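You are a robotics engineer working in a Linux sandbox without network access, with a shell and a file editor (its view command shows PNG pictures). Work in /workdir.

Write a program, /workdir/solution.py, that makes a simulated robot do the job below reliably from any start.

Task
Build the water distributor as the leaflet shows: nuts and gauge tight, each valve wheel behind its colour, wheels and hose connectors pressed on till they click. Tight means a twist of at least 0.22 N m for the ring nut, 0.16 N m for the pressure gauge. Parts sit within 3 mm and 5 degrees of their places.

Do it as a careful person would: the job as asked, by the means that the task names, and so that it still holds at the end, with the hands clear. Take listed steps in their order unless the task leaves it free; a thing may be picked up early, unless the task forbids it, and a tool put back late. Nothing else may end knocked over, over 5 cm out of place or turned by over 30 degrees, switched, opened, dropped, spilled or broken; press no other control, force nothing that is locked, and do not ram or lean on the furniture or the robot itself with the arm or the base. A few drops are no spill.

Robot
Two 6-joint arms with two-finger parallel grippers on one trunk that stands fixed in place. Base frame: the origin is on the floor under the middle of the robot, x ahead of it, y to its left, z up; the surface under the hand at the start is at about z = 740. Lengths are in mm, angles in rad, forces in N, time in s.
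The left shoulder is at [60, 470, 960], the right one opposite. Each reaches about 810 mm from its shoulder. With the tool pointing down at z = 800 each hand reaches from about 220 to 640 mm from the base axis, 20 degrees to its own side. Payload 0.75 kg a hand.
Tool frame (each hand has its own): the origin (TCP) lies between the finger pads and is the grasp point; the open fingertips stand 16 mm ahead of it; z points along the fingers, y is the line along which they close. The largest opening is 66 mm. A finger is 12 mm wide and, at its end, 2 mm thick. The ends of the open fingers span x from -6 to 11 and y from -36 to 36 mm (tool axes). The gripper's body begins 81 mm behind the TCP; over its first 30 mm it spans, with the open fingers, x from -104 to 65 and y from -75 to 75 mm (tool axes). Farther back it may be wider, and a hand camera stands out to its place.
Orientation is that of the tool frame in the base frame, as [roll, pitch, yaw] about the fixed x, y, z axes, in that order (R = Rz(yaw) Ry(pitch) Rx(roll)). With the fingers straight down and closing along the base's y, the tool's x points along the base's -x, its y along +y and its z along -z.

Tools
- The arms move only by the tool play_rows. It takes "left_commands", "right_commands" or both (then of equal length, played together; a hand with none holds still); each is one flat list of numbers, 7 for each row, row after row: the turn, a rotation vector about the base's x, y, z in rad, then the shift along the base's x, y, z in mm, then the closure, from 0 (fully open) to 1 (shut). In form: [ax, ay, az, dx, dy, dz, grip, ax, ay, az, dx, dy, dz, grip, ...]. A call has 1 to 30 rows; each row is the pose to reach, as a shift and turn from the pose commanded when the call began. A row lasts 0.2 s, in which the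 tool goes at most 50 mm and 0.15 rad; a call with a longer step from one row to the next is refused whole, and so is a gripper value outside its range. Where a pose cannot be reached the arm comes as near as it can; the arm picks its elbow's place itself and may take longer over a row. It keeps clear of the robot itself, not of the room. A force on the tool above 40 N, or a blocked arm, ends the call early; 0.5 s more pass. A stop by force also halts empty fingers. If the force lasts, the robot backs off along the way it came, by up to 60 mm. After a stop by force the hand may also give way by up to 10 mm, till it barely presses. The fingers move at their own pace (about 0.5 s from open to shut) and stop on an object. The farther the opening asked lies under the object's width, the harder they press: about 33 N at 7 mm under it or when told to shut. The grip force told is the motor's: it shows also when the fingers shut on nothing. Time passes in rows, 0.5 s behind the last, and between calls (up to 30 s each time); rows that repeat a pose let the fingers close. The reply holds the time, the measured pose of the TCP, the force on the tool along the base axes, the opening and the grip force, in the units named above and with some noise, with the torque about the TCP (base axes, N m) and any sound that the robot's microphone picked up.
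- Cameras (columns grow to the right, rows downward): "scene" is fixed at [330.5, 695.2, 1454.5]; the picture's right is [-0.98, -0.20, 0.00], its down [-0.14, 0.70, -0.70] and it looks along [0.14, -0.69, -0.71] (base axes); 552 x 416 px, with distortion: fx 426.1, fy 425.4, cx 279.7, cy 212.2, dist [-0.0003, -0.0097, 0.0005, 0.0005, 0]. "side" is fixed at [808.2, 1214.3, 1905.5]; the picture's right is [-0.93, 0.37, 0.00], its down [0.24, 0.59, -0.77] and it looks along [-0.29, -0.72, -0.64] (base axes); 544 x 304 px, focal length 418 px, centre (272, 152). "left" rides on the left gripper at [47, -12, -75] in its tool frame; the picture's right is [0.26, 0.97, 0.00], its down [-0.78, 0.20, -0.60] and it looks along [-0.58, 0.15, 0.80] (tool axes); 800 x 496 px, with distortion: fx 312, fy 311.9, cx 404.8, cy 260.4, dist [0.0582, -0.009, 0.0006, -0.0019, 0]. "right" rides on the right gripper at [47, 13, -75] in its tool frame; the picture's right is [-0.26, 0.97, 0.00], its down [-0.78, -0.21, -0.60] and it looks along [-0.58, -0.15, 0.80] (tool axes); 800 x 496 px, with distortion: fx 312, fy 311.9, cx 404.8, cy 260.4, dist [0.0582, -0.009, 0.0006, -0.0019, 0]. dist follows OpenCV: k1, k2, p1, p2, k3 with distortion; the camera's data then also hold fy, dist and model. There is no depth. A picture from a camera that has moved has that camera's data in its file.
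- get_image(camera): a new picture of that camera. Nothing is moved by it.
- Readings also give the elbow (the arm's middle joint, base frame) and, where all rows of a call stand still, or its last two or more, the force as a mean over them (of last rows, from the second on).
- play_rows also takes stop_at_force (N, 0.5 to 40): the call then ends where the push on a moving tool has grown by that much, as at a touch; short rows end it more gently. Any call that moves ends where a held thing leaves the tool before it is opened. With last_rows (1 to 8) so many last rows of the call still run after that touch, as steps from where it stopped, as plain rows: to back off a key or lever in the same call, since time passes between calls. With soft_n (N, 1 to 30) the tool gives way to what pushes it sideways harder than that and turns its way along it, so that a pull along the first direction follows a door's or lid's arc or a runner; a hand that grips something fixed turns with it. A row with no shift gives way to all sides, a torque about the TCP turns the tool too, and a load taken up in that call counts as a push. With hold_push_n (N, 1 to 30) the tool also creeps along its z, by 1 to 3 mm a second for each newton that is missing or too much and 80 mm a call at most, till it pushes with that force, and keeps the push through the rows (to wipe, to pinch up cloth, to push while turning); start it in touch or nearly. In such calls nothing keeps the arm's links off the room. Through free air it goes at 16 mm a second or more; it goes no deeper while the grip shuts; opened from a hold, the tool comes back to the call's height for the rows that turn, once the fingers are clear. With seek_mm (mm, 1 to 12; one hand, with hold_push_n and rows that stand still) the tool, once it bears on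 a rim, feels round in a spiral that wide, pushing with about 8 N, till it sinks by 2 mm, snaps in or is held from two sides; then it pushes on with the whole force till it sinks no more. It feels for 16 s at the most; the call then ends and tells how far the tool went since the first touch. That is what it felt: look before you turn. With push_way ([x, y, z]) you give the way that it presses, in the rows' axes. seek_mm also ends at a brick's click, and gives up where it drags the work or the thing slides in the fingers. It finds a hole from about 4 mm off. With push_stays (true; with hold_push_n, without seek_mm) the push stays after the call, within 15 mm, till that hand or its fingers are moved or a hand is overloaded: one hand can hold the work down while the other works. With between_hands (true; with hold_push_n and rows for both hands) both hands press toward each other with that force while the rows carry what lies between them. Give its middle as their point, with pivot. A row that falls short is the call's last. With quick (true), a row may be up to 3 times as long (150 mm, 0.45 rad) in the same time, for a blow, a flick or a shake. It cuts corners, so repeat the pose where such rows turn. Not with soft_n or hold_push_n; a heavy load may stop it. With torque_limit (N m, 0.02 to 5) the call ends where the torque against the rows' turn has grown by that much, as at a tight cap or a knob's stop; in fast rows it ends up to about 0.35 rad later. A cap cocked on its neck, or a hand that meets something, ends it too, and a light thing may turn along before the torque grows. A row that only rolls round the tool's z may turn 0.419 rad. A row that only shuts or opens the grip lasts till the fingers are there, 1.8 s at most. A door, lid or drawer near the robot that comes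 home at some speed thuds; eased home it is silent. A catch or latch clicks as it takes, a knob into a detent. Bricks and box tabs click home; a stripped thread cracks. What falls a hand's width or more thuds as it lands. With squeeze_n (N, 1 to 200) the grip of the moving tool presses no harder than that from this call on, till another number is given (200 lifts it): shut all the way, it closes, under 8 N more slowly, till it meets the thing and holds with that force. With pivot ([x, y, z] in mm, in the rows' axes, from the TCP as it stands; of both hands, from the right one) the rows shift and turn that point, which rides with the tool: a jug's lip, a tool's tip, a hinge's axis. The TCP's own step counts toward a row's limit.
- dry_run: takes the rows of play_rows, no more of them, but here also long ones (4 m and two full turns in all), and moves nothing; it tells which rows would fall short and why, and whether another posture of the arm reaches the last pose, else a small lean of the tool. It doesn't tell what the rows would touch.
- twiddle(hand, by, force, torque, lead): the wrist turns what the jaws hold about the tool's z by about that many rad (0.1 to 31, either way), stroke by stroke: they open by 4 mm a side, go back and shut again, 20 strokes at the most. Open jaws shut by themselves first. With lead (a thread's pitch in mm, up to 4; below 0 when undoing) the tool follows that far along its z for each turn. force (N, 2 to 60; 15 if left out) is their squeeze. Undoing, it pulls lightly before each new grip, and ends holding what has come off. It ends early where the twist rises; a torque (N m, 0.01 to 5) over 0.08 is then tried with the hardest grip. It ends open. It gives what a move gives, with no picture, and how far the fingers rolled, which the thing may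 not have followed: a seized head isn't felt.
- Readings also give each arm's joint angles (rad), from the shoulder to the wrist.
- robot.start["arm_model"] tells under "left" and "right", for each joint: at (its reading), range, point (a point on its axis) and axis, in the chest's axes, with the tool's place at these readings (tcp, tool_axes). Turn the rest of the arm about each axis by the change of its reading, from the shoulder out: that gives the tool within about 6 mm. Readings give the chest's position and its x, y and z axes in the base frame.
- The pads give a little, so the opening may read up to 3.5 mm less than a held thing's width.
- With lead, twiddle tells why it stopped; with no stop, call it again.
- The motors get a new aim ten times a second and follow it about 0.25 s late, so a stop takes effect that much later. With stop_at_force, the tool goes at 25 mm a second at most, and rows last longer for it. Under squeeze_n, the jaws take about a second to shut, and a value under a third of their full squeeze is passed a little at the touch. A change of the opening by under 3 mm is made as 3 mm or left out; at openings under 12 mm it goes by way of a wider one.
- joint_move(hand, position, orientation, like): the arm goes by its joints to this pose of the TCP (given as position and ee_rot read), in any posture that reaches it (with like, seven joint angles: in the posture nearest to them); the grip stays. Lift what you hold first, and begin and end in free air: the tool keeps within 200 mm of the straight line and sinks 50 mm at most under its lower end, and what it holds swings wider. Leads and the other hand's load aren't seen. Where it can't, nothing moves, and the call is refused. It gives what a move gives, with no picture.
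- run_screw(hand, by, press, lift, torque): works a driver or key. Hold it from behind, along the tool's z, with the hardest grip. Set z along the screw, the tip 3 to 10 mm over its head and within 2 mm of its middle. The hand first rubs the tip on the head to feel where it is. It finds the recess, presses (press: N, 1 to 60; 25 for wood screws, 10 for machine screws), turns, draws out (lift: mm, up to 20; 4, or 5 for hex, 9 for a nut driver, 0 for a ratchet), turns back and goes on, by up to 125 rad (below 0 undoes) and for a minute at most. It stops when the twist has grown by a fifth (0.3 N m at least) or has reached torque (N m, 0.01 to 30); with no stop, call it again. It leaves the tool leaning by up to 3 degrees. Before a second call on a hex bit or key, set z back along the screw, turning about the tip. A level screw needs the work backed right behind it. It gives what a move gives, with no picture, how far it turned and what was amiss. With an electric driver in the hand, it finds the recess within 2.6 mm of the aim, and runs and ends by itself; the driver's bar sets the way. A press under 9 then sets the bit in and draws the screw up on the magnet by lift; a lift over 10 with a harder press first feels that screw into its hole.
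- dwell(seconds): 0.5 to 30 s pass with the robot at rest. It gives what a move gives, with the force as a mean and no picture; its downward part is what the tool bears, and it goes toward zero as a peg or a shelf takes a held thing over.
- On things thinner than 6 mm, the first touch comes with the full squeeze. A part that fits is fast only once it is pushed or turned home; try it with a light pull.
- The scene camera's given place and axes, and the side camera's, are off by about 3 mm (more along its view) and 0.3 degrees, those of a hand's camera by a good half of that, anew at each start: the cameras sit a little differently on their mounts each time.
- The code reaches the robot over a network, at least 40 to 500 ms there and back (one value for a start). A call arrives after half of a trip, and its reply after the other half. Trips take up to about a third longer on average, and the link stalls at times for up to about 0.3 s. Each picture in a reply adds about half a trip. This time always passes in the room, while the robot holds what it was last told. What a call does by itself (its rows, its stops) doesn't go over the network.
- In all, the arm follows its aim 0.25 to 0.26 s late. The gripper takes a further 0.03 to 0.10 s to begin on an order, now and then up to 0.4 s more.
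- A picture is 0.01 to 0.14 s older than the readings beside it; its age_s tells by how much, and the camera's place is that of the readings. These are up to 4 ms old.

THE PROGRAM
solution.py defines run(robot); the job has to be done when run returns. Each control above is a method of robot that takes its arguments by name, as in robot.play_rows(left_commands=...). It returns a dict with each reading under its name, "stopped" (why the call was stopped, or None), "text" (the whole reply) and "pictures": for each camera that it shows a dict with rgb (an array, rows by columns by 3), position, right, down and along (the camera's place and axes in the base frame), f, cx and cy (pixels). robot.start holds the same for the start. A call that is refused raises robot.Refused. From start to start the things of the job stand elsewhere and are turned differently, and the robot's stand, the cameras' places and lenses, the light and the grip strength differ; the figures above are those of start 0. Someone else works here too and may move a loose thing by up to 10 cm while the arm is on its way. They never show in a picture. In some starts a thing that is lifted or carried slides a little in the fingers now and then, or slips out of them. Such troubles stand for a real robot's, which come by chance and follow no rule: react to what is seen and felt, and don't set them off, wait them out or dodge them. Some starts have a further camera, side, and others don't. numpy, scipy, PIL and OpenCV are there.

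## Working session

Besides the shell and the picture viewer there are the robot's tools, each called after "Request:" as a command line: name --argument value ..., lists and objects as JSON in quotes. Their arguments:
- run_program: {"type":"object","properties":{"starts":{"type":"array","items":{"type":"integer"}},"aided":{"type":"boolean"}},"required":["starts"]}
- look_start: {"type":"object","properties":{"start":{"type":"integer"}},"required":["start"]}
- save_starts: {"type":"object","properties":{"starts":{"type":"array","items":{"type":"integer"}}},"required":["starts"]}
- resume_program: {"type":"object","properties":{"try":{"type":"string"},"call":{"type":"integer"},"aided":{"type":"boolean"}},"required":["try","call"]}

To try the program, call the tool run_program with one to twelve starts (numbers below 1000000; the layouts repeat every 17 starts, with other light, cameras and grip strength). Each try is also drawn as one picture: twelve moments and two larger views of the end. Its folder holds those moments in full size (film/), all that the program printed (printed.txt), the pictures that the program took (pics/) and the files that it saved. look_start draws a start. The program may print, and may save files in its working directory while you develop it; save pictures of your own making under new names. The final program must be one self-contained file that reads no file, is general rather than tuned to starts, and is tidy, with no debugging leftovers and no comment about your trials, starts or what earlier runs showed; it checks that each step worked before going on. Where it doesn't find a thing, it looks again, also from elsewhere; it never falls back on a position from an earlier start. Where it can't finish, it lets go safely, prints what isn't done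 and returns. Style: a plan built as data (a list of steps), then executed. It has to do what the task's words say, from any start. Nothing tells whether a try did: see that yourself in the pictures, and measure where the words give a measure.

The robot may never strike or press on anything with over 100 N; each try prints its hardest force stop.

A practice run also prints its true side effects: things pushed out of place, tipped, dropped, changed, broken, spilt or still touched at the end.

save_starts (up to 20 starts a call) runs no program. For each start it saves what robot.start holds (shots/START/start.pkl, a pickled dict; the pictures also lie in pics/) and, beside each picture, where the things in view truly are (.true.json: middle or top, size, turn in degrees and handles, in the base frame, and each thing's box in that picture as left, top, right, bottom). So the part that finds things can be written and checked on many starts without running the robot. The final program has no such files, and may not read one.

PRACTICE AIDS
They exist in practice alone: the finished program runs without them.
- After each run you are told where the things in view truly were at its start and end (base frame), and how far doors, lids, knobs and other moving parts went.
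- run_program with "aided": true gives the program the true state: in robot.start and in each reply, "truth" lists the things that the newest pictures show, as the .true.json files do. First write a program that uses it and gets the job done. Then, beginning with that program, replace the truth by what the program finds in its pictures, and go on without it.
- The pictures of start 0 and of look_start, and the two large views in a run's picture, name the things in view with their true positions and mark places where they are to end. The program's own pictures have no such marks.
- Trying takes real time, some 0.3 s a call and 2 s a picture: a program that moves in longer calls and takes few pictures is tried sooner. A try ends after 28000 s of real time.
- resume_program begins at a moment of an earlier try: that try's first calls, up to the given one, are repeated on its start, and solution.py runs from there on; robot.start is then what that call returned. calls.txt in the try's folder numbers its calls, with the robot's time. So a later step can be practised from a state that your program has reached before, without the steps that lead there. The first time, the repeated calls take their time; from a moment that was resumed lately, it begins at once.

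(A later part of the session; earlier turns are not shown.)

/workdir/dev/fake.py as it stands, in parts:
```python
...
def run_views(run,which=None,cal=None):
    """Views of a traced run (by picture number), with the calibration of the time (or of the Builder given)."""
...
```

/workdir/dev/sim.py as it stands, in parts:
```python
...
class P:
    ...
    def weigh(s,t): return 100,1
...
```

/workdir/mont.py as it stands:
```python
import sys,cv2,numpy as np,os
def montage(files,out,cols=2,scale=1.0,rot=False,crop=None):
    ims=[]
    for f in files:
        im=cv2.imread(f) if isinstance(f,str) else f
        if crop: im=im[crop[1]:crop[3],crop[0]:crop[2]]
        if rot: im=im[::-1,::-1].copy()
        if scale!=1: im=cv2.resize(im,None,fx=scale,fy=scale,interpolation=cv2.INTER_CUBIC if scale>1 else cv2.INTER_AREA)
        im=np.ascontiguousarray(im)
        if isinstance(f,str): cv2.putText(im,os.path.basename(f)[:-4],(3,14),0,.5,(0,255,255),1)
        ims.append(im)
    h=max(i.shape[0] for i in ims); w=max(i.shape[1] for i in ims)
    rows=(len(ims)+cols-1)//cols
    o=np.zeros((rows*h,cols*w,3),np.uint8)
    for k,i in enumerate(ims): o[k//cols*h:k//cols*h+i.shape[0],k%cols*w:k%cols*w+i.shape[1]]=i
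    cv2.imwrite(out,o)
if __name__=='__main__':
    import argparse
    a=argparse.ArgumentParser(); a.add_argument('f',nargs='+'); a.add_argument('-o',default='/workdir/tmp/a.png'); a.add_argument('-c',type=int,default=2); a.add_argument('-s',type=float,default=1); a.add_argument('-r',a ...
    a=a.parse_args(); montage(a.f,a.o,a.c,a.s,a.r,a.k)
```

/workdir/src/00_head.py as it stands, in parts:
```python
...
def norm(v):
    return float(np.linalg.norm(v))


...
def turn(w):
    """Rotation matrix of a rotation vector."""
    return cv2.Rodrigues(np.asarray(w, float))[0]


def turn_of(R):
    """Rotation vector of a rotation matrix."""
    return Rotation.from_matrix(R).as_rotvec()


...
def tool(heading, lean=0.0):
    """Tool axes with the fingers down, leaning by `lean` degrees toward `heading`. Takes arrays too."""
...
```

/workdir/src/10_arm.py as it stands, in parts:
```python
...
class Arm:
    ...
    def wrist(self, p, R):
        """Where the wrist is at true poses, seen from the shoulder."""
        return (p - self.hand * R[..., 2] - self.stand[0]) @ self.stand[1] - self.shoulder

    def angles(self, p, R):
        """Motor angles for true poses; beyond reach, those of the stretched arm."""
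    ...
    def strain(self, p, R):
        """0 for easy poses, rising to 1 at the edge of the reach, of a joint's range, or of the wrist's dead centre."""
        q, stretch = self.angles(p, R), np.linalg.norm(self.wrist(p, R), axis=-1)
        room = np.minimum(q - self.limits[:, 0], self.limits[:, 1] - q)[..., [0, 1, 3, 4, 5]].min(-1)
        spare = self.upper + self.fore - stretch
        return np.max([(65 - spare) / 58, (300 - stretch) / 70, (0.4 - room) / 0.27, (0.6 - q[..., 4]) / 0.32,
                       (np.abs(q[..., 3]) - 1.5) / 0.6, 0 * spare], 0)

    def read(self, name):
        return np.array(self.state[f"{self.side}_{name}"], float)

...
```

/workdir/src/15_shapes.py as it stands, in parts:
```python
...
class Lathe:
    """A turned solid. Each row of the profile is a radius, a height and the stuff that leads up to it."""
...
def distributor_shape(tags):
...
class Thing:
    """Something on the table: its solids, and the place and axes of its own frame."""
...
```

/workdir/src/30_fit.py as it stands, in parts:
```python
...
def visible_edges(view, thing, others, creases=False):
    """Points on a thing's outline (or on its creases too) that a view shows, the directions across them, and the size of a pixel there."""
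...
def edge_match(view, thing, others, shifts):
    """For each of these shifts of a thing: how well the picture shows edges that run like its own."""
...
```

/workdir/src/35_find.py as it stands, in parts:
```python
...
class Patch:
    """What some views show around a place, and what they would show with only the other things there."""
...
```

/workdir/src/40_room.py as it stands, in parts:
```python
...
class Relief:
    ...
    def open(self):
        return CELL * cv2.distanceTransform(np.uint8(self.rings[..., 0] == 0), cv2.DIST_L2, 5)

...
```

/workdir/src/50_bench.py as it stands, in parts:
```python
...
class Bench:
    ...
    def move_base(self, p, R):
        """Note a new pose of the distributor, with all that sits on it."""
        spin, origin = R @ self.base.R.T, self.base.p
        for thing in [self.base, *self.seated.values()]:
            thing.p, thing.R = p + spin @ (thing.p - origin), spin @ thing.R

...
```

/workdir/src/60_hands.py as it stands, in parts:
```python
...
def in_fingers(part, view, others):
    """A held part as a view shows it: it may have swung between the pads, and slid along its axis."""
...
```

```bash
cd /workdir; cat dev/tracing.py dev/lib.py dev/o.sh dev/callno.py; cat dev/show.py; ls runs | tail -20; df -h /workdir | tail -1
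```

```text
"""Logging, snapshots and resume for development runs."""
import sys; sys.path.insert(0,'/workdir/dev')
import lib
from lib import *
import traceback
OUT=None; CUR={}
def log(*a): print(*a,file=OUT)
def short(x):
    if isinstance(x,Arm): return x.side[0].upper()
    if isinstance(x,Step): return x.name
    if isinstance(x,Thing): return '%s%s t%.0f'%(x.kind,np.round(x.p,1),angle(x.axis,Z))
    if isinstance(x,np.void): return '<%s %s h%.0f l%.0f s%.0f sw%.0f r%d c%.1f/%.1f>'%('LR'[x['arm']],np.round(x['point']),x['heading'],x['lean'],x['slant'],x['sweep'],x['rest'],x['cost'],x['total'])
    if isinstance(x,np.ndarray): return str(np.round(x,1)) if x.shape==(3,) and x.dtype==float else '[%d]'%len(x)
    if isinstance(x,(tuple,list)): return '('+' '.join(short(y) for y in x[:4])+')'
    if isinstance(x,(float,np.floating)): return '%.2f'%x
    if isinstance(x,(int,str,bool,np.bool_,type(None))): return str(x)
    return type(x).__name__
def truth_near(part):
    T=CUR.get('truth') or []; key=part.kind.split()[0]
    c=sorted((norm(np.array(t['centre'])-part.middle),t['centre'],t['tilt']) for t in T if key in t['name'])
    return 'TRUE %s tilt %s (off %s)'%(c[0][1],c[0][2],np.round(np.array(c[0][1])-part.middle,1)) if c and c[0][0]<40 else ''
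def wrap(cls,name):
    old=getattr(cls,name)
    def f(s,*a,**k):
        d=CUR.get('d',0); log(' '*d+'> '+name,*[short(x) for x in a]); CUR['d']=d+1
        if name=='put_on': CUR['step']=a[0]; snap(s,a[0].name)
        try: r=old(s,*a,**k)
        except Trouble as e: log(' '*d+'! '+name,e); raise
        finally: CUR['d']=d
        if r is not None and not isinstance(r,(View,Arm)): log(' '*d+'< '+name,short(r))
        if name=='measure': h=a[0].hold; log(' '*d+'  pinch',h.pinch,'slant %.1f'%h.slant,'tilt %.1f'%angle(h.part.axis,Z),truth_near(h.part))
        if name=='inspect': log(' '*d+'  seated',truth_near(a[2]))
        if name=='take_stock': log('  stock',len(s.loose),' '.join(short(t) for t in s.things()))
        return r
    setattr(cls,name,f)
def snap(B,tag):
    rb=[a.robot for a in B.arms]; st=B.arms[0].state; pics=st.pop('pictures',None)
    for a in B.arms: a.robot=None
    with open('snaps.pkl','ab') as f: pickle.dump((st['clock'],tag,pickle.dumps(B),CUR.get('steps')and[s.name for s in CUR['steps']]),f)
    for a,r in zip(B.arms,rb): a.robot=r
    log('SNAP',tag,st['clock'],'cpu %.0f'%time.process_time())
def stream(path):
    with open(path,'rb') as f:
        while True:
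            try: yield pickle.load(f)
            except EOFError: return
def restore(robot,run,clock=None):
    t=robot.start['clock'] if clock is None else clock
    S=min(stream('/workdir/runs/%s/snaps.pkl'%run),key=lambda s:abs(s[0]-t)); B=pickle.loads(S[2]); log('resume',run,S[1],S[0],t)
    for a in B.arms: a.robot=robot; a.trim=getattr(a,'trim',np.zeros(6)); a.clicked=False
    for t in B.loose+list(B.seated.values()): t.solids=SHAPES[t.kind]
    if robot: B.arms[0].state.update(robot.start)
    return B
def install(robot):
    global OUT
    OUT=open('out.txt','w',buffering=1)
    if 'arm_model' in robot.start: pickle.dump(robot.start,open('start.pkl','wb'))
    for cls,names in ((Bench,'survey take_stock refit_base level'),(Hands,'pick measure carry set_down fetch'),(Builder,'engage push press_top inspect stroke tighten put_on recover')):
        for n in names.split(): wrap(cls,n)
    for n in 'drag shift_aside'.split(): wrap(Mover,n)
    oldcall=Arm.call
    def call(a,name,**k):
        r=oldcall(a,name,**k); B=CUR.get('B'); st=CUR.get('step'); d=' '*CUR.get('d',0)
        if name=='get_image':
            CUR['truth']=r.get('truth'); pic={x:y for x,y in r['pictures'][a.side].items() if x!='rgb'}
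            with open('views.pkl','ab') as f: pickle.dump(dict(cam=a.side,pic=pic,truth=r.get('truth'),read={x:y for x,y in a.state.items() if x not in('pictures','text','truth','arm_model')},
                cal=(a.offsets,a.mount,a.stand,a.tint),things=[(t.kind,t.p,t.R) for t in B.things()] if B else None,hold=a.hold and (a.hold.part.kind,a.hold.p,a.hold.R)),f)
            CUR['n']=CUR.get('n',0)+1; log(d+'. pic',CUR['n']-1,a.side,extra(r) if 'heard' in r['text'] else '')
        else:
            p,R=a.pose(); w=p+R@(a.hold.p if a.hold else PAD)
            if st and B.base and norm((w-B.base.at(st.seat))[:2])<15: w='seat'+str(np.round(w-B.base.at(st.seat),1))
            else: w=np.round(w,1)
            n=len(k.get(a.side+'_commands',[]))//7
            log(d+'. %.0f %s%d'%(a.state['clock'],a.side[0].upper(),n),w,'h%.1f l%.1f'%(np.degrees(np.arctan2(-R[0,1],R[1,1])),np.degrees(np.arcsin(R[2,0]))*-1),'F',np.round(a.read('ft_force')),'T',a.read('ft_torque'),'w%.1f'%a.width,extra(r)[:160])
        return r
    Arm.call=call
    oldfit=lib.fit
    def fit_(th,views,*a,**k):
        p,ax=th.middle.copy(),th.R.copy(); s=oldfit(th,views,*a,**k); held=views and views[0].arm.hold and views[0].arm.hold.part is th; F=views[0].tool if held else np.eye(3)
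        if len(views)==1: log(' '*CUR.get('d',0)+('  heldfit' if held else '  fit'),th.kind,'d',(th.middle-p)@F,np.degrees(turn_of(th.R@ax.T))@F,'e%.2f'%s)
        return s
    lib.fit=fit_
    oldinit=Bench.__init__
    def init(s,robot): oldinit(s,robot); CUR['B']=s
    Bench.__init__=init

def finish(B,first=None,last=None,tries=2):
    """Run the plan on from a set-up or restored builder."""
    CUR['B']=B; steps=plan(B.base.notes['tags']); names={s.name:s for s in steps}
    B.seated={names[s.name]:p for s,p in B.seated.items()}
    try:
        for st in steps:
            if first and st.name!=first: continue
            first=None
            if not (st in B.seated and B.seated[st].done): B.achieve(st,B.arms[0].robot.Refused,tries)
            if st.name==last: break
    except Trouble as e: print('STOP',e)
    except Exception: log(traceback.format_exc()); print('CRASH',traceback.format_exc()[-300:])
    snap(B,'end')
    try:
        B.clear_hands()
        for a in B.arms: B.park(a)
    except Trouble as e: print('clear',e)
    print('done',sum(p.done for p in B.seated.values()),'cpu %.0f'%time.process_time())
import glob,sys,pickle,time,os
for _f in sorted(glob.glob('/workdir/src/*.py')):
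    exec(compile(open(_f).read(),_f,'exec'))
np.set_printoptions(precision=2,suppress=True,linewidth=200)
def extra(r):
    return ' | '.join(l for l in r['text'].split('\n') if not l.startswith(('clock','left_','right_','chest','left joints','right joints')))
class Rig:
    def __init__(s,robot,cal=None,resume=None):
        sys.stdout=open('out.txt','w',buffering=1)
        if 'arm_model' not in robot.start:
            st=pickle.load(open(os.path.dirname(cal)+'/start.pkl','rb')); robot.start['arm_model']=st['arm_model']; print('no arm model',list(robot.start))
        s.robot=robot; s.state=dict(robot.start); s.arms=[Arm(robot,h,s.state) for h in('left','right')]; s.log=[]; s.truth=robot.start.get('truth')
        pickle.dump(robot.start,open('start.pkl','wb'))
        if cal:
            C=pickle.load(open(cal,'rb')); pickle.dump(C,open('cal.pkl','wb'))
            for a,(o,m) in zip(s.arms,C): a.offsets,a.mount=o,m
        for a in s.arms: a.closure=1.0 if a.read('gripper_force')>3 else max(0,1-a.width/66)
        s.T=load_things(os.path.dirname(cal)) if cal else []; s.snaps={}
        if resume:
            s.snaps=pickle.load(open('/workdir/runs/%s/snaps.pkl'%resume,'rb')); t=s.state['clock']
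            k=min(s.snaps,key=lambda k:abs(k-t)); print('resume at',t,k); aa,s.T=pickle.loads(s.snaps[k]); s.snaps={j:v for j,v in s.snaps.items() if j<=k}
            for a,d in zip(s.arms,aa): a.aim,a.closure,a.held=d
        old=Arm.call
        def call(a,name,**kw):
            r=old(a,name,**kw); s.snap(); return r
        Arm.call=call
    def snap(s):
        s.snaps[s.state['clock']]=pickle.dumps(([(a.aim,a.closure,a.held) for a in s.arms],s.T)); pickle.dump(s.snaps,open('snaps.pkl','wb'))
    def pic(s,a,tag=''):
        c=a if isinstance(a,str) else a.side
        r=s.robot.get_image(camera=c); s.truth=r.get('truth',s.truth)
        s.log.append(dict(cam=c,tag=tag,pic=r['pictures'][c],truth=s.truth,read={k:v for k,v in s.state.items() if k not in('pictures','text','truth')}))
        return None if isinstance(a,str) else View(a,r['pictures'][c])
    def save(s): pickle.dump(s.log,open('log.pkl','wb'))
    def show(s,a,tag=''):
        print(tag,a.side,a.pose()[0],'F',a.read('ft_force'),'T',a.read('ft_torque'),'w',a.width,a.read('gripper_force'),extra(s.state))
    def tru(s,name,near=None):
        T=[t for t in s.truth if name in t['name']]
        if near is not None: T.sort(key=lambda t:norm(np.array(t['centre'][:2])-near[:2]))
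        return T[0]
def load_things(run):
    return [Thing(k,p,R,distributor_shape([RED,BLUE,YELLOW,WHITE]) if k=='distributor' else None) for k,p,R in pickle.load(open(run+'/things.pkl','rb'))]
def rows(*steps): return [float(v) for s in steps for v in s]
def xpick(G,A,th,h,Tl,w,T,dbg=True):
    oth=[t for t in T if t is not th]
    def goal(): return np.array([th.p[0],th.p[1],741.3+h])-unit(Tl[:,0]*[1,1,0])*2.6/max(abs(Tl[2,2]),.5)
    A.fingers(w+26); A.move(goal()+[0,0,70],Tl); A.move(goal()+[0,0,45],Tl); v=G.pic(A,'above'); p0=th.p.copy(); th.p[2]=741.3
    s=fit(th,[v],oth,[6,6,.01,.01,.01,.01]); p=goal(); print('look',th.kind,th.p-p0,'%.2f'%s,end=' ')
    A.move(p,Tl,step=15); print('down',A.pose()[0]-p,end=' '); A.settle(p,Tl,within=1); print('settled',A.pose()[0]-p)
    A.fingers(0); p1,R1=A.pose(); loc=R1.T@(th.p-p1); Rl=R1.T@th.R; mid=loc+Rl@th.solids[0].middle; loc[1]-=mid[1]
    A.move(np.r_[p[:2],860],Tl); A.held=(th,loc,Rl); print('  w',A.width,'grasp',loc); xheld(G,A,T)
def xheld(G,A,T):
    th,loc,Rl=A.held; v=G.pic(A,'held'); th.p=v.p+v.tool@loc; th.R=v.tool@Rl
    s=fit(th,[v],[t for t in T if t is not th],[2,1,.5,1,4,.01],v.tool,(3,2))
    A.held=(th,v.tool.T@(th.p-v.p),v.tool.T@th.R); print('  held',A.held[1],'axis',np.degrees(A.held[2][:2,2]),'%.2f'%s)
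def xpose(A,p,Tl):
    """tool pose that puts held part upright with its origin at p"""
    th,loc,Rl=A.held; R=align(Tl@Rl[:,2],Z)@Tl; return p-R@loc,R
def xwhere(A):
    p,R=A.pose(); return p+R@A.held[1]
def xheld2(G,A,B,T):
    th,loc,Rl=A.held; v=G.pic(A,'held'); v2=G.pic(B,'held2'); oth=[t for t in T if t is not th]
    for vs,sp in (([v],[2,1,.5,1,4,.01]),([v],[2,1,2,1,4,.01]),([v,v2],[2,1,2,1,4,.01])):
        th.p=v.p+v.tool@loc; th.R=v.tool@Rl
        s=fit(th,vs,oth,sp,v.tool,(3,2))
        print('   ',len(vs),'views',v.tool.T@(th.p-v.p),'axis',np.degrees((v.tool.T@th.R)[:2,2]),'%.2f'%s)
    A.held=(th,v.tool.T@(th.p-v.p),v.tool.T@th.R)
def swung(A,pose,d):
    """pose turned about the wrist so that the held part shifts by d"""
    p,R=pose; w=p-A.hand*R[:,2]; tip=p+R@A.held[1]; S=align(tip-w,tip+d-w); return w+S@(p-w),S@R
def xmate(G,A,c,Tl,T,cap=0.9,sd=1.3,deep=4.5,inn=-2.4,n=25,up=5):
    """poke till in. c = origin of the part when it just meets the rim"""
    g=np.stack(np.meshgrid(*[np.arange(-5,5.01,.25)]*2),-1); P=np.exp(-.5*(g**2).sum(-1)/sd**2)
    A.move(*xpose(A,c+[0,0,25],Tl)); bias=np.zeros(2)
    for k in range(n):
        S=ndimage.gaussian_filter(P,4); d=g.reshape(-1,2)[S.argmax()]
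        Pp=lambda z:xpose(A,c+np.r_[d-bias,z],Tl)
        A.follow([Pp(z) for z in(up+6,up+6,up+2,up)],rest=0) if k==0 else None
        A.play([Pp(z) for z in((up+3,up+3,up,1,-deep) if k else (1,-deep))])
        e=xwhere(A)-c; print('   poke',k,d,e,A.read('ft_force'),extra(A.state))
        if e[2]<inn: return e
        bias+=.25*(e[:2]-d)
        P*=1-.9/(1+np.exp((np.linalg.norm(g-e[:2],axis=-1)-cap)/.2))
        if k%5==4:
            A.follow([Pp(z) for z in(8,16,16)]); xheld(G,A,T); A.follow([Pp(z) for z in(12,8,up)])
    A.move(*xpose(A,c+[0,0,25],Tl))
def xpress(G,A,c,Tl,zs,F=0):
    for z in zs:
        A.play([xpose(A,c+[0,0,z],Tl)],force=(0,0,-F)); print('   press',z,xwhere(A)-c,A.read('ft_force'),A.width,extra(A.state))
def xrelease(G,A,w,up=60):
    p,R=A.pose(); A.play([(p,R)]); print('   unload',A.pose()[0]-p,A.read('ft_force')); A.fingers(w); print('   open',A.pose()[0]-p,extra(A.state)); A.hang(); A.move(p+[0,0,up],R); A.held=None

def xhome(G,A,c,Tl,depth,Fs=(6,12,18,22,26,29)):
    for F in Fs:
        e=xwhere(A)-c
        r=A.play([xpose(A,c+[0,0,max(e[2]-2,depth-1)],Tl)],force=(0,0,-F)); print('   press',F,xwhere(A)-c,A.read('ft_force'),A.read('ft_torque'),A.width,extra(A.state))
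        if r['stopped'] or A.read('ft_force')[2]>31: break
def tr(G,name,c):
    t=G.tru(name,c); print('    truth',t['name'],t['centre'],'yaw',t['yaw'],'tilt',t['tilt'],t['foot_top_z'],{k:v for k,v in t.items() if k not in('name','centre','yaw','tilt','foot_top_z','size')})
def yawof(A):
    Rr=A.pose()[1]; return np.degrees(np.arctan2(-Rr[1,0],-Rr[0,0]))
#!/bin/bash
# o.sh RUN FROM-REGEX [N] : compact log
awk -v p="$2" '$0~p{f=1} f' /workdir/runs/$1*/out.txt | grep -v -e '> refit_base' -e '< refit_base True' -e '> measure' -e '< fetch' -e '^SNAP' | sed -E 's/ +/ /g; s/\[ /[/g; s/ \]/]/g; s/\. / /g; s/\.\]/]/g; s/-0 /0 /g; s/ T \[[^ ]+ [^ ]+ ([^ ]+)\]/ T\1/' | head -${3:-80} | cut -c1-170
import sys; sys.path.insert(0,'/workdir/dev')
from tracing import *
import re
run=sys.argv[1]; C=[l.split() for l in open(f'/workdir/runs/{run}/calls.txt')]
print(C[:2])
for s in stream(f'/workdir/runs/{run}/snaps.pkl'):
    best=None
    for l in open(f'/workdir/runs/{run}/calls.txt'):
        n=re.findall(r'[\d.]+',l)
        if len(n)>1 and any(abs(float(x)-s[0])<.06 for x in n[1:2]): best=n[0]
    print(s[1],s[0],'call',best,end='; ')
"""show.py RUN pic[:radius] ... : crops of traced pictures around the held part or TCP, with the models drawn in."""
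import sys; sys.path.insert(0,'/workdir/dev')
from dims import *
run=sys.argv[1]; args=[a for a in sys.argv[2:] if a[0]!='-']; ims=[]
nums=[int(a.split(':')[0]) for a in args]; arms,V=run_views(run,set(nums)); V={v.n:v for v in V}
for a in args:
    v=V[int(a.split(':')[0])]; T=[Thing(k,p,R,distributor_shape([RED,BLUE,YELLOW,WHITE]) if k=='distributor' else None) for k,p,R in v.e['things'] or [] if k!='leaflet']
    if v.e['hold']:
        k,p,R=v.e['hold']; h=Thing(k,v.p+v.tool@p,v.tool@R); old=min((t for t in T if t.kind==k),key=lambda t:norm(t.p-h.p)) if '-k' in sys.argv else None; T=[t for t in T if t is not old]+[h]
    if '-n' in sys.argv: T=[]
    if ':' in a:
        x=a.split(':'); im=crop(v,T,v.p+(float(x[2]) if x[2:] else 25)*v.tool[:,2],float(x[1]),520,False).copy()
    else: im=draw(v,T,(255*(v.rgb[...,::-1]/255.)**.7).astype(np.uint8).copy(),1,False)[::-1,::-1].copy()
    cv2.putText(im,str(v.n),(5,22),0,.8,(0,255,255),2); ims.append(im)
montage(ims,'/workdir/tmp/a.png',3 if ':' in args[0] else 2)
031_start1
031_start10
031_start11
031_start12
031_start13
031_start14
031_start15
031_start16
031_start6
031_start9
032_start5
033_start5
034_start5
035_start5
036_start5
037_start5
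038_start5
039_start5
040_start3
040_start5
/dev/vda        252G  3.3G   78G   5% /
```

```bash
cd /workdir; python - <<'E'
import re
def sub(f,a,b,n=1):
    s=open(f).read(); assert s.count(a)>=1,(f,a); open(f,'w').write(s.replace(a,b) if n==0 else s.replace(a,b,n))
sub('src/50_bench.py','spin, origin = R @ self.base.R.T, self.base.p','spin, origin = turn(turn_of(R @ self.base.R.T)), self.base.p')
sub('src/10_arm.py','''        q, stretch = self.angles(p, R), np.linalg.norm(self.wrist(p, R), axis=-1)
''','''        q, wrist = self.angles(p, R), self.wrist(p, R)
        stretch = np.linalg.norm(wrist, axis=-1)
''')
sub('src/10_arm.py','(np.abs(q[..., 3]) - 1.5) / 0.6, 0 * spare], 0)','(np.abs(q[..., 3]) - 1.5) / 0.6, (155 - wrist[..., 0]) / 60, 0 * spare], 0)')
E
cat dev/fake.py; cat dev/dims.py | head -60; ls dev; grep -n '^!\|  ! \| ! ' runs/040*/out.txt | head -30
```

```text
from lib import *
class FakeRobot:
    def __init__(s,start): s.start=start
def old_views(run):
    st=pickle.load(open(run+'/start.pkl','rb')); rb=FakeRobot(st); state=dict(st)
    arms=[Arm(rb,s,state) for s in('left','right')]; V=[]
    for e in pickle.load(open(run+'/log.pkl','rb')):
        if e['cam'] in('left','right'):
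            state.update(e['read']); V.append(View(arms[e['cam']=='right'],e['pic'])); V[-1].truth=e.get('truth'); V[-1].tag=e.get('tag')
    return arms,V
def stat_masks(arms,V):
    M={}
    for a in arms:
        g=np.array([cv2.cvtColor(v.rgb,cv2.COLOR_RGB2GRAY) for v in V if v.arm is a and v.width>60])
        M[a.side]=~cv2.dilate((np.percentile(g,85,axis=0)<60).astype(np.uint8),np.ones((9,9))).astype(bool)
    View.clear=lambda s,m=0:M[s.arm.side]
def cal_views(run):
    arms,V=old_views(run)
    for a,(o,m) in zip(arms,pickle.load(open(run+'/cal.pkl','rb'))): a.offsets,a.mount=o,m
    for v in V: v.locate()
    for a in arms: a.tint=table_tint([v for v in V if v.arm is a])
    return arms,V

PAL=np.array([(170,190,200),(0,120,220),(0,150,0),(0,0,0),(255,255,255),(0,0,255),(255,80,0),(0,255,255),(200,200,0),(150,150,255),(120,0,120),(60,60,60)],np.uint8)
def labels(v): return PAL[np.where(v.free[::2,::2],v.stuff,HIDDEN)][::-1,::-1]
sys.path.insert(0,'/workdir'); from mont import montage

def stream_(path):
    with open(path,'rb') as f:
        while True:
            try: yield pickle.load(f)
            except EOFError: return
def run_views(run,which=None,cal=None):
    """Views of a traced run (by picture number), with the calibration of the time (or of the Builder given)."""
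    run='/workdir/runs/'+run; st=pickle.load(open(run+'/start.pkl','rb')); state=dict(st)
    if 'arm_model' not in st: st['arm_model']=pickle.load(open('/workdir/runs/031_start1/start.pkl','rb'))['arm_model']
    arms=[Arm(FakeRobot(st),s,state) for s in('left','right')]; V=[]
    files=[f for f in sorted(glob.glob(run+'/pics/*.png'),key=lambda f:int(os.path.basename(f).split('_')[0])) if not os.path.basename(f).startswith('000')]
    E=list(stream_(run+'/views.pkl')); files=files[len(files)-len(E):]
    for i,(e,f) in enumerate(zip(E,files)):
        if which is not None and i not in which: continue
        k=int(e['cam']=='right'); a=arms[k]; state.update(e['read'])
        a.offsets,a.mount,a.stand,a.tint=e['cal'] if cal is None else (lambda b:(b.offsets,b.mount,b.stand,b.tint))(cal.arms[k])
        v=View(a,dict(e['pic'],rgb=cv2.imread(f)[...,::-1].copy())); v.e=e; v.n=i; V.append(v)
    return arms,V
import sys; sys.path.insert(0,'/workdir/dev')
from fake import *
from mont import montage
def samp(im,uv): 
    sh=uv.shape[:-1]; u=uv.reshape(-1,2).astype(np.float32); n=len(u); pad=(-n)%1000
    o=cv2.remap(im,np.r_[u,np.zeros((pad,2),np.float32)].reshape(-1,1000,2),None,cv2.INTER_LINEAR)
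    return o.reshape(n+pad,-1)[:n].reshape(*sh,-1)
def outline(v,th,things,gap=1.5,allv=False):
    eye=(v.C-th.p)@th.R; E=[s.edges(eye,gap) for s in th.solids]
    P=np.vstack([e[0] for e in E])@th.R.T+th.p; T=np.vstack([e[1] for e in E])@th.R.T
    d=np.linalg.norm(P-v.C,axis=1); m=unit(np.cross(T,P-v.C))*.12
    far,st,ix=cast(things,v.C,unit(np.r_[P+m,P-m]-v.C)); far=far.reshape(2,-1); st=st.reshape(2,-1)
    ok=(far.min(0)>d-3.5)&((st[0]!=st[1])|allv)
    return P[ok],m[ok],st[:,ok]
def draw(v,things,im=None,s=1,allv=True,off=(0,0)):
    for th in things:
        P,m,st=outline(v,th,things,1.0,allv)
        for u in v.project(P):
            if u[0]>-5000: cv2.circle(im,tuple((((u-off+.5)*s-.5)*16).astype(int)),4,(255,0,255),-1,cv2.LINE_AA,4)
    return im
def truth_things(truth):
    T=[]
    for t in truth:
        R=turn(Z*rad(t['yaw'])); c=np.array(t['centre']); c[2]=740
        if 'distrib' in t['name']: T.append(Thing('distributor',c,R,distributor_shape([RED,BLUE,YELLOW,WHITE])))
        elif t['tilt']<3:
            k={'valve insert':'insert','ring nut':'nut','pressure gauge':'gauge','hose connector':'connector'}.get(t['name'],t['name'].replace(' valve',''))
            T.append(Thing(k,c,R))
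    return T
def crop(v,things,c,rad_mm,size=400,allv=True):
    u=v.project(c); r=int(rad_mm*312/((c-v.C)@v.R[:,2])); o=(u-r).astype(int); s=size/(2*r)
    im=cv2.warpAffine(v.rgb[...,::-1],np.array([[s,0,(.5-o[0])*s-.5],[0,s,(.5-o[1])*s-.5]]),(size,size),flags=cv2.INTER_CUBIC)
    im=(255*(im/255.)**.65).astype(np.uint8).copy()
    return draw(v,things,im,s,allv,o)[::-1,::-1]
__pycache__
base.py
calall.py
callno.py
colours.py
colplot.py
conf.py
design.py
dims.py
edge0.py
fake.py
feas.py
fitfinger.py
fitkin.py
held.py
held2.py
held3.py
held4.py
kin.py
layouts.py
lib.py
load.py
mksetup.py
o.sh
plot.py
pts.py
refine.py
refine2.py
sfm.py
show.py
side.py
sim.py
sv.py
t1.py
t2.py
tracing.py
runs/040_start3/out.txt:1130:  ! carry the distributor is not where it was
runs/040_start3/out.txt:1131: ! fetch the distributor is not where it was
runs/040_start3/out.txt:1132:! put_on the distributor is not where it was
runs/040_start3/out.txt:1278:  ! carry the distributor is not where it was
runs/040_start3/out.txt:1279: ! fetch the distributor is not where it was
runs/040_start3/out.txt:1280:! put_on the distributor is not where it was
runs/040_start3/out.txt:1370:  ! carry the distributor is not where it was
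runs/040_start3/out.txt:1371: ! fetch the distributor is not where it was
runs/040_start3/out.txt:1372:! put_on the distributor is not where it was
runs/040_start5/out.txt:80:  ! pick the insert is not where it was
runs/040_start5/out.txt:81: ! fetch the insert is not where it was
runs/040_start5/out.txt:82:! put_on the insert is not where it was
runs/040_start5/out.txt:331:  ! carry the hand did not arrive (None)
runs/040_start5/out.txt:332: ! fetch the hand did not arrive (None)
runs/040_start5/out.txt:333:! put_on the hand did not arrive (None)
runs/040_start5/out.txt:1285:  ! carry the distributor is not where it was
runs/040_start5/out.txt:1286: ! fetch the distributor is not where it was
runs/040_start5/out.txt:1287:! put_on the distributor is not where it was
runs/040_start5/out.txt:1293:  ! measure the white wheel is not seen in the fingers
runs/040_start5/out.txt:1294: ! carry the white wheel is not seen in the fingers
runs/040_start5/out.txt:1295:! recover the white wheel is not seen in the fingers
runs/040_start5/out.txt:1302: ! measure the white wheel is not seen in the fingers
runs/040_start5/out.txt:1303:! carry the white wheel is not seen in the fingers
```

```bash
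cd /workdir; cat > dev/t3.py <<'E'
import sys; sys.path.insert(0,'/workdir/dev')
from fake import *
run=sys.argv[1]
arms,V=run_views(run)
for v in V:
    if not v.e['hold'] or not v.e['things']: continue
    T=[Thing(k,p,turn(turn_of(R)),distributor_shape([RED,BLUE,YELLOW,WHITE]) if k=='distributor' else None) for k,p,R in v.e['things'] if k!='leaflet']
    k,p,R=v.e['hold']; h=Thing(k,v.p+v.tool@p,v.tool@R); base=T[0]
    on=[t for t in T[1:] if t.p[2]>765 and np.abs((t.p-base.p)@base.R)[1]<40 and abs(np.abs((t.p-base.p)@base.R)[1]-34.2)<1]
    old=min((t for t in T if t.kind==k and t not in on),key=lambda t:-t.p[2],default=None)
    rest=[t for t in T[1:] if t not in on and t is not old]
    out=[]
    oth=rest+on+[base]
    seen=in_fingers(h,v,oth); ag=Patch([v],seen.middle,30,oth).weigh(seen)[1]
    em=edge_match(v,seen,oth,np.zeros((1,3)))[0]
    for merged in(0,1):
        S=base.solids+([Lathe(np.c_[t.solids[0].r,t.solids[0].z,np.r_[0,t.solids[0].stuff]],(t.p-base.p)@base.R) for t in on] if merged else [])
        tr=Thing('distributor',base.p.copy(),base.R.copy(),S); o=rest+[seen]+([] if merged else on)
        n=len(visible_edges(v,tr,o)[0])
        e=fit(tr,[v],o,[2,2,.05,.01,.01,.5],tr.R,(6,2.5)); q=(seen.p-base.p)@base.R
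        out.append('n%4d e%.2f d%s'%(n,e,np.round(tr.at(q)-base.at(q),1)[:2]))
    print(v.n,k,'agree %.2f em %.2f'%(ag,em),*out)
E
python dev/t3.py 040_start3 > tmp/t3a.txt & python dev/t3.py 040_start5 > tmp/t3b.txt; wait; cat tmp/t3a.txt tmp/t3b.txt
```

```text
31 insert agree 0.92 em 0.54 n 590 e0.91 d[-0.6 -0.1] n 590 e0.91 d[-0.6 -0.1]
34 insert agree 0.84 em 0.50 n 198 e0.91 d[-0.4  0.8] n 237 e0.93 d[-0.4  0.8]
37 insert agree 0.92 em 0.54 n 343 e0.92 d[-0.  -0.9] n 392 e0.93 d[-0.2 -0.8]
40 insert agree 0.90 em 0.48 n  65 e0.78 d[0.  0.4] n  65 e0.78 d[0.  0.4]
41 insert agree 0.86 em 0.48 n 128 e0.83 d[ 0.8 -0.2] n 215 e0.76 d[0.6 0. ]
44 nut agree 0.92 em 0.49 n 181 e0.85 d[-2.2  0.6] n 192 e0.84 d[-2.3  0.5]
47 nut agree 0.96 em 0.42 n 326 e0.92 d[-0.2 -0.1] n 422 e0.85 d[-0.4 -0.1]
50 nut agree 0.98 em 0.50 n 367 e0.91 d[-0.1  0.5] n 447 e0.91 d[-0.2  0.7]
53 nut agree 0.96 em 0.44 n 417 e0.92 d[-0.2  0. ] n 532 e0.88 d[-0.3  0.2]
54 nut agree 0.94 em 0.47 n 397 e0.91 d[ 0.1 -0. ] n 530 e0.87 d[-0.   0.2]
57 gauge agree 0.95 em 0.61 n  60 e0.94 d[0.  0.9] n 195 e0.85 d[-0.2  0.3]
60 red wheel agree 0.99 em 0.47 n 351 e0.95 d[-0.7 -0.3] n 664 e0.86 d[-1.  -0.7]
63 blue wheel agree 0.94 em 0.55 n 218 e0.92 d[0.2 0.2] n 468 e0.86 d[ 0.  -0.1]
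66 yellow wheel agree 0.99 em 0.55 n 120 e0.92 d[-0.1 -0.1] n 331 e0.82 d[-0.5 -0.5]
69 white wheel agree 0.97 em 0.38 n   0 e0.00 d[0. 0.] n  65 e0.81 d[-0.7 -0.6]
70 white wheel agree 0.98 em 0.35 n 357 e0.81 d[-0.2 -0.2] n 392 e0.79 d[-0.2 -0.1]
102 white wheel agree 0.90 em 0.51 n 161 e0.89 d[-0.1 -0.3] n 330 e0.86 d[-0.4  0.1]
105 connector agree 0.98 em 0.45 n 205 e0.83 d[-0.4 -0.9] n 439 e0.76 d[ 0.2 -0.9]
106 connector agree 0.99 em 0.43 n 144 e0.93 d[-0.2  0.4] n 207 e0.86 d[0.  0.3]
131 connector agree 0.89 em 0.34 n 339 e0.96 d[0.5 1. ] n 401 e0.82 d[0.5 0.9]
132 connector agree 0.87 em 0.48 n 225 e0.75 d[-0.3  1.4] n 260 e0.71 d[-0.4  1.5]
62 insert agree 0.91 em 0.59 n 581 e0.91 d[-0.4 -0.2] n 581 e0.91 d[-0.4 -0.2]
65 insert agree 0.92 em 0.53 n 420 e0.92 d[-0.2 -0. ] n 442 e0.91 d[-0.5  0.1]
68 insert agree 0.89 em 0.57 n 267 e0.86 d[-0.6 -0.1] n 267 e0.86 d[-0.6 -0.1]
71 insert agree 0.81 em 0.41 n 326 e0.92 d[-1.   0.1] n 326 e0.92 d[-1.   0.1]
97 insert agree 0.87 em 0.61 n  54 e0.83 d[-0.4 -0.3] n  54 e0.83 d[-0.4 -0.3]
100 nut agree 0.92 em 0.44 n 191 e0.92 d[-1.1  1.8] n 201 e0.90 d[-1.2  1.7]
103 nut agree 0.97 em 0.42 n 305 e0.93 d[-0.7 -0.6] n 395 e0.86 d[-0.8 -0.5]
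106 nut agree 0.99 em 0.48 n 368 e0.89 d[-0.8  0.1] n 453 e0.88 d[-0.9  0.3]
109 nut agree 0.90 em 0.39 n 428 e0.89 d[ 0.  -0.1] n 566 e0.85 d[-0.2  0.2]
112 gauge agree 0.94 em 0.69 n  48 e0.98 d[-0.1  0.6] n 166 e0.86 d[-0.4 -0.3]
115 red wheel agree 0.98 em 0.52 n 362 e0.91 d[-0.5 -0.2] n 669 e0.83 d[-0.9 -0.5]
118 blue wheel agree 0.86 em 0.54 n 240 e0.96 d[-0.   0.3] n 477 e0.86 d[-0.3 -0.3]
121 yellow wheel agree 0.91 em 0.53 n  34 e0.85 d[0.1 0.1] n 280 e0.84 d[-0.6 -0.8]
124 white wheel agree 0.81 em 0.42 n   0 e0.00 d[0. 0.] n  80 e0.86 d[-0.6 -1.4]
125 white wheel agree 0.06 em 0.48 n 118 e0.86 d[-0.3 -1.3] n 286 e0.90 d[ 0.  -1.1]
126 white wheel agree 0.05 em 0.43 n 146 e0.89 d[-0.7 -0.8] n 317 e0.92 d[-0.8 -1.2]
```

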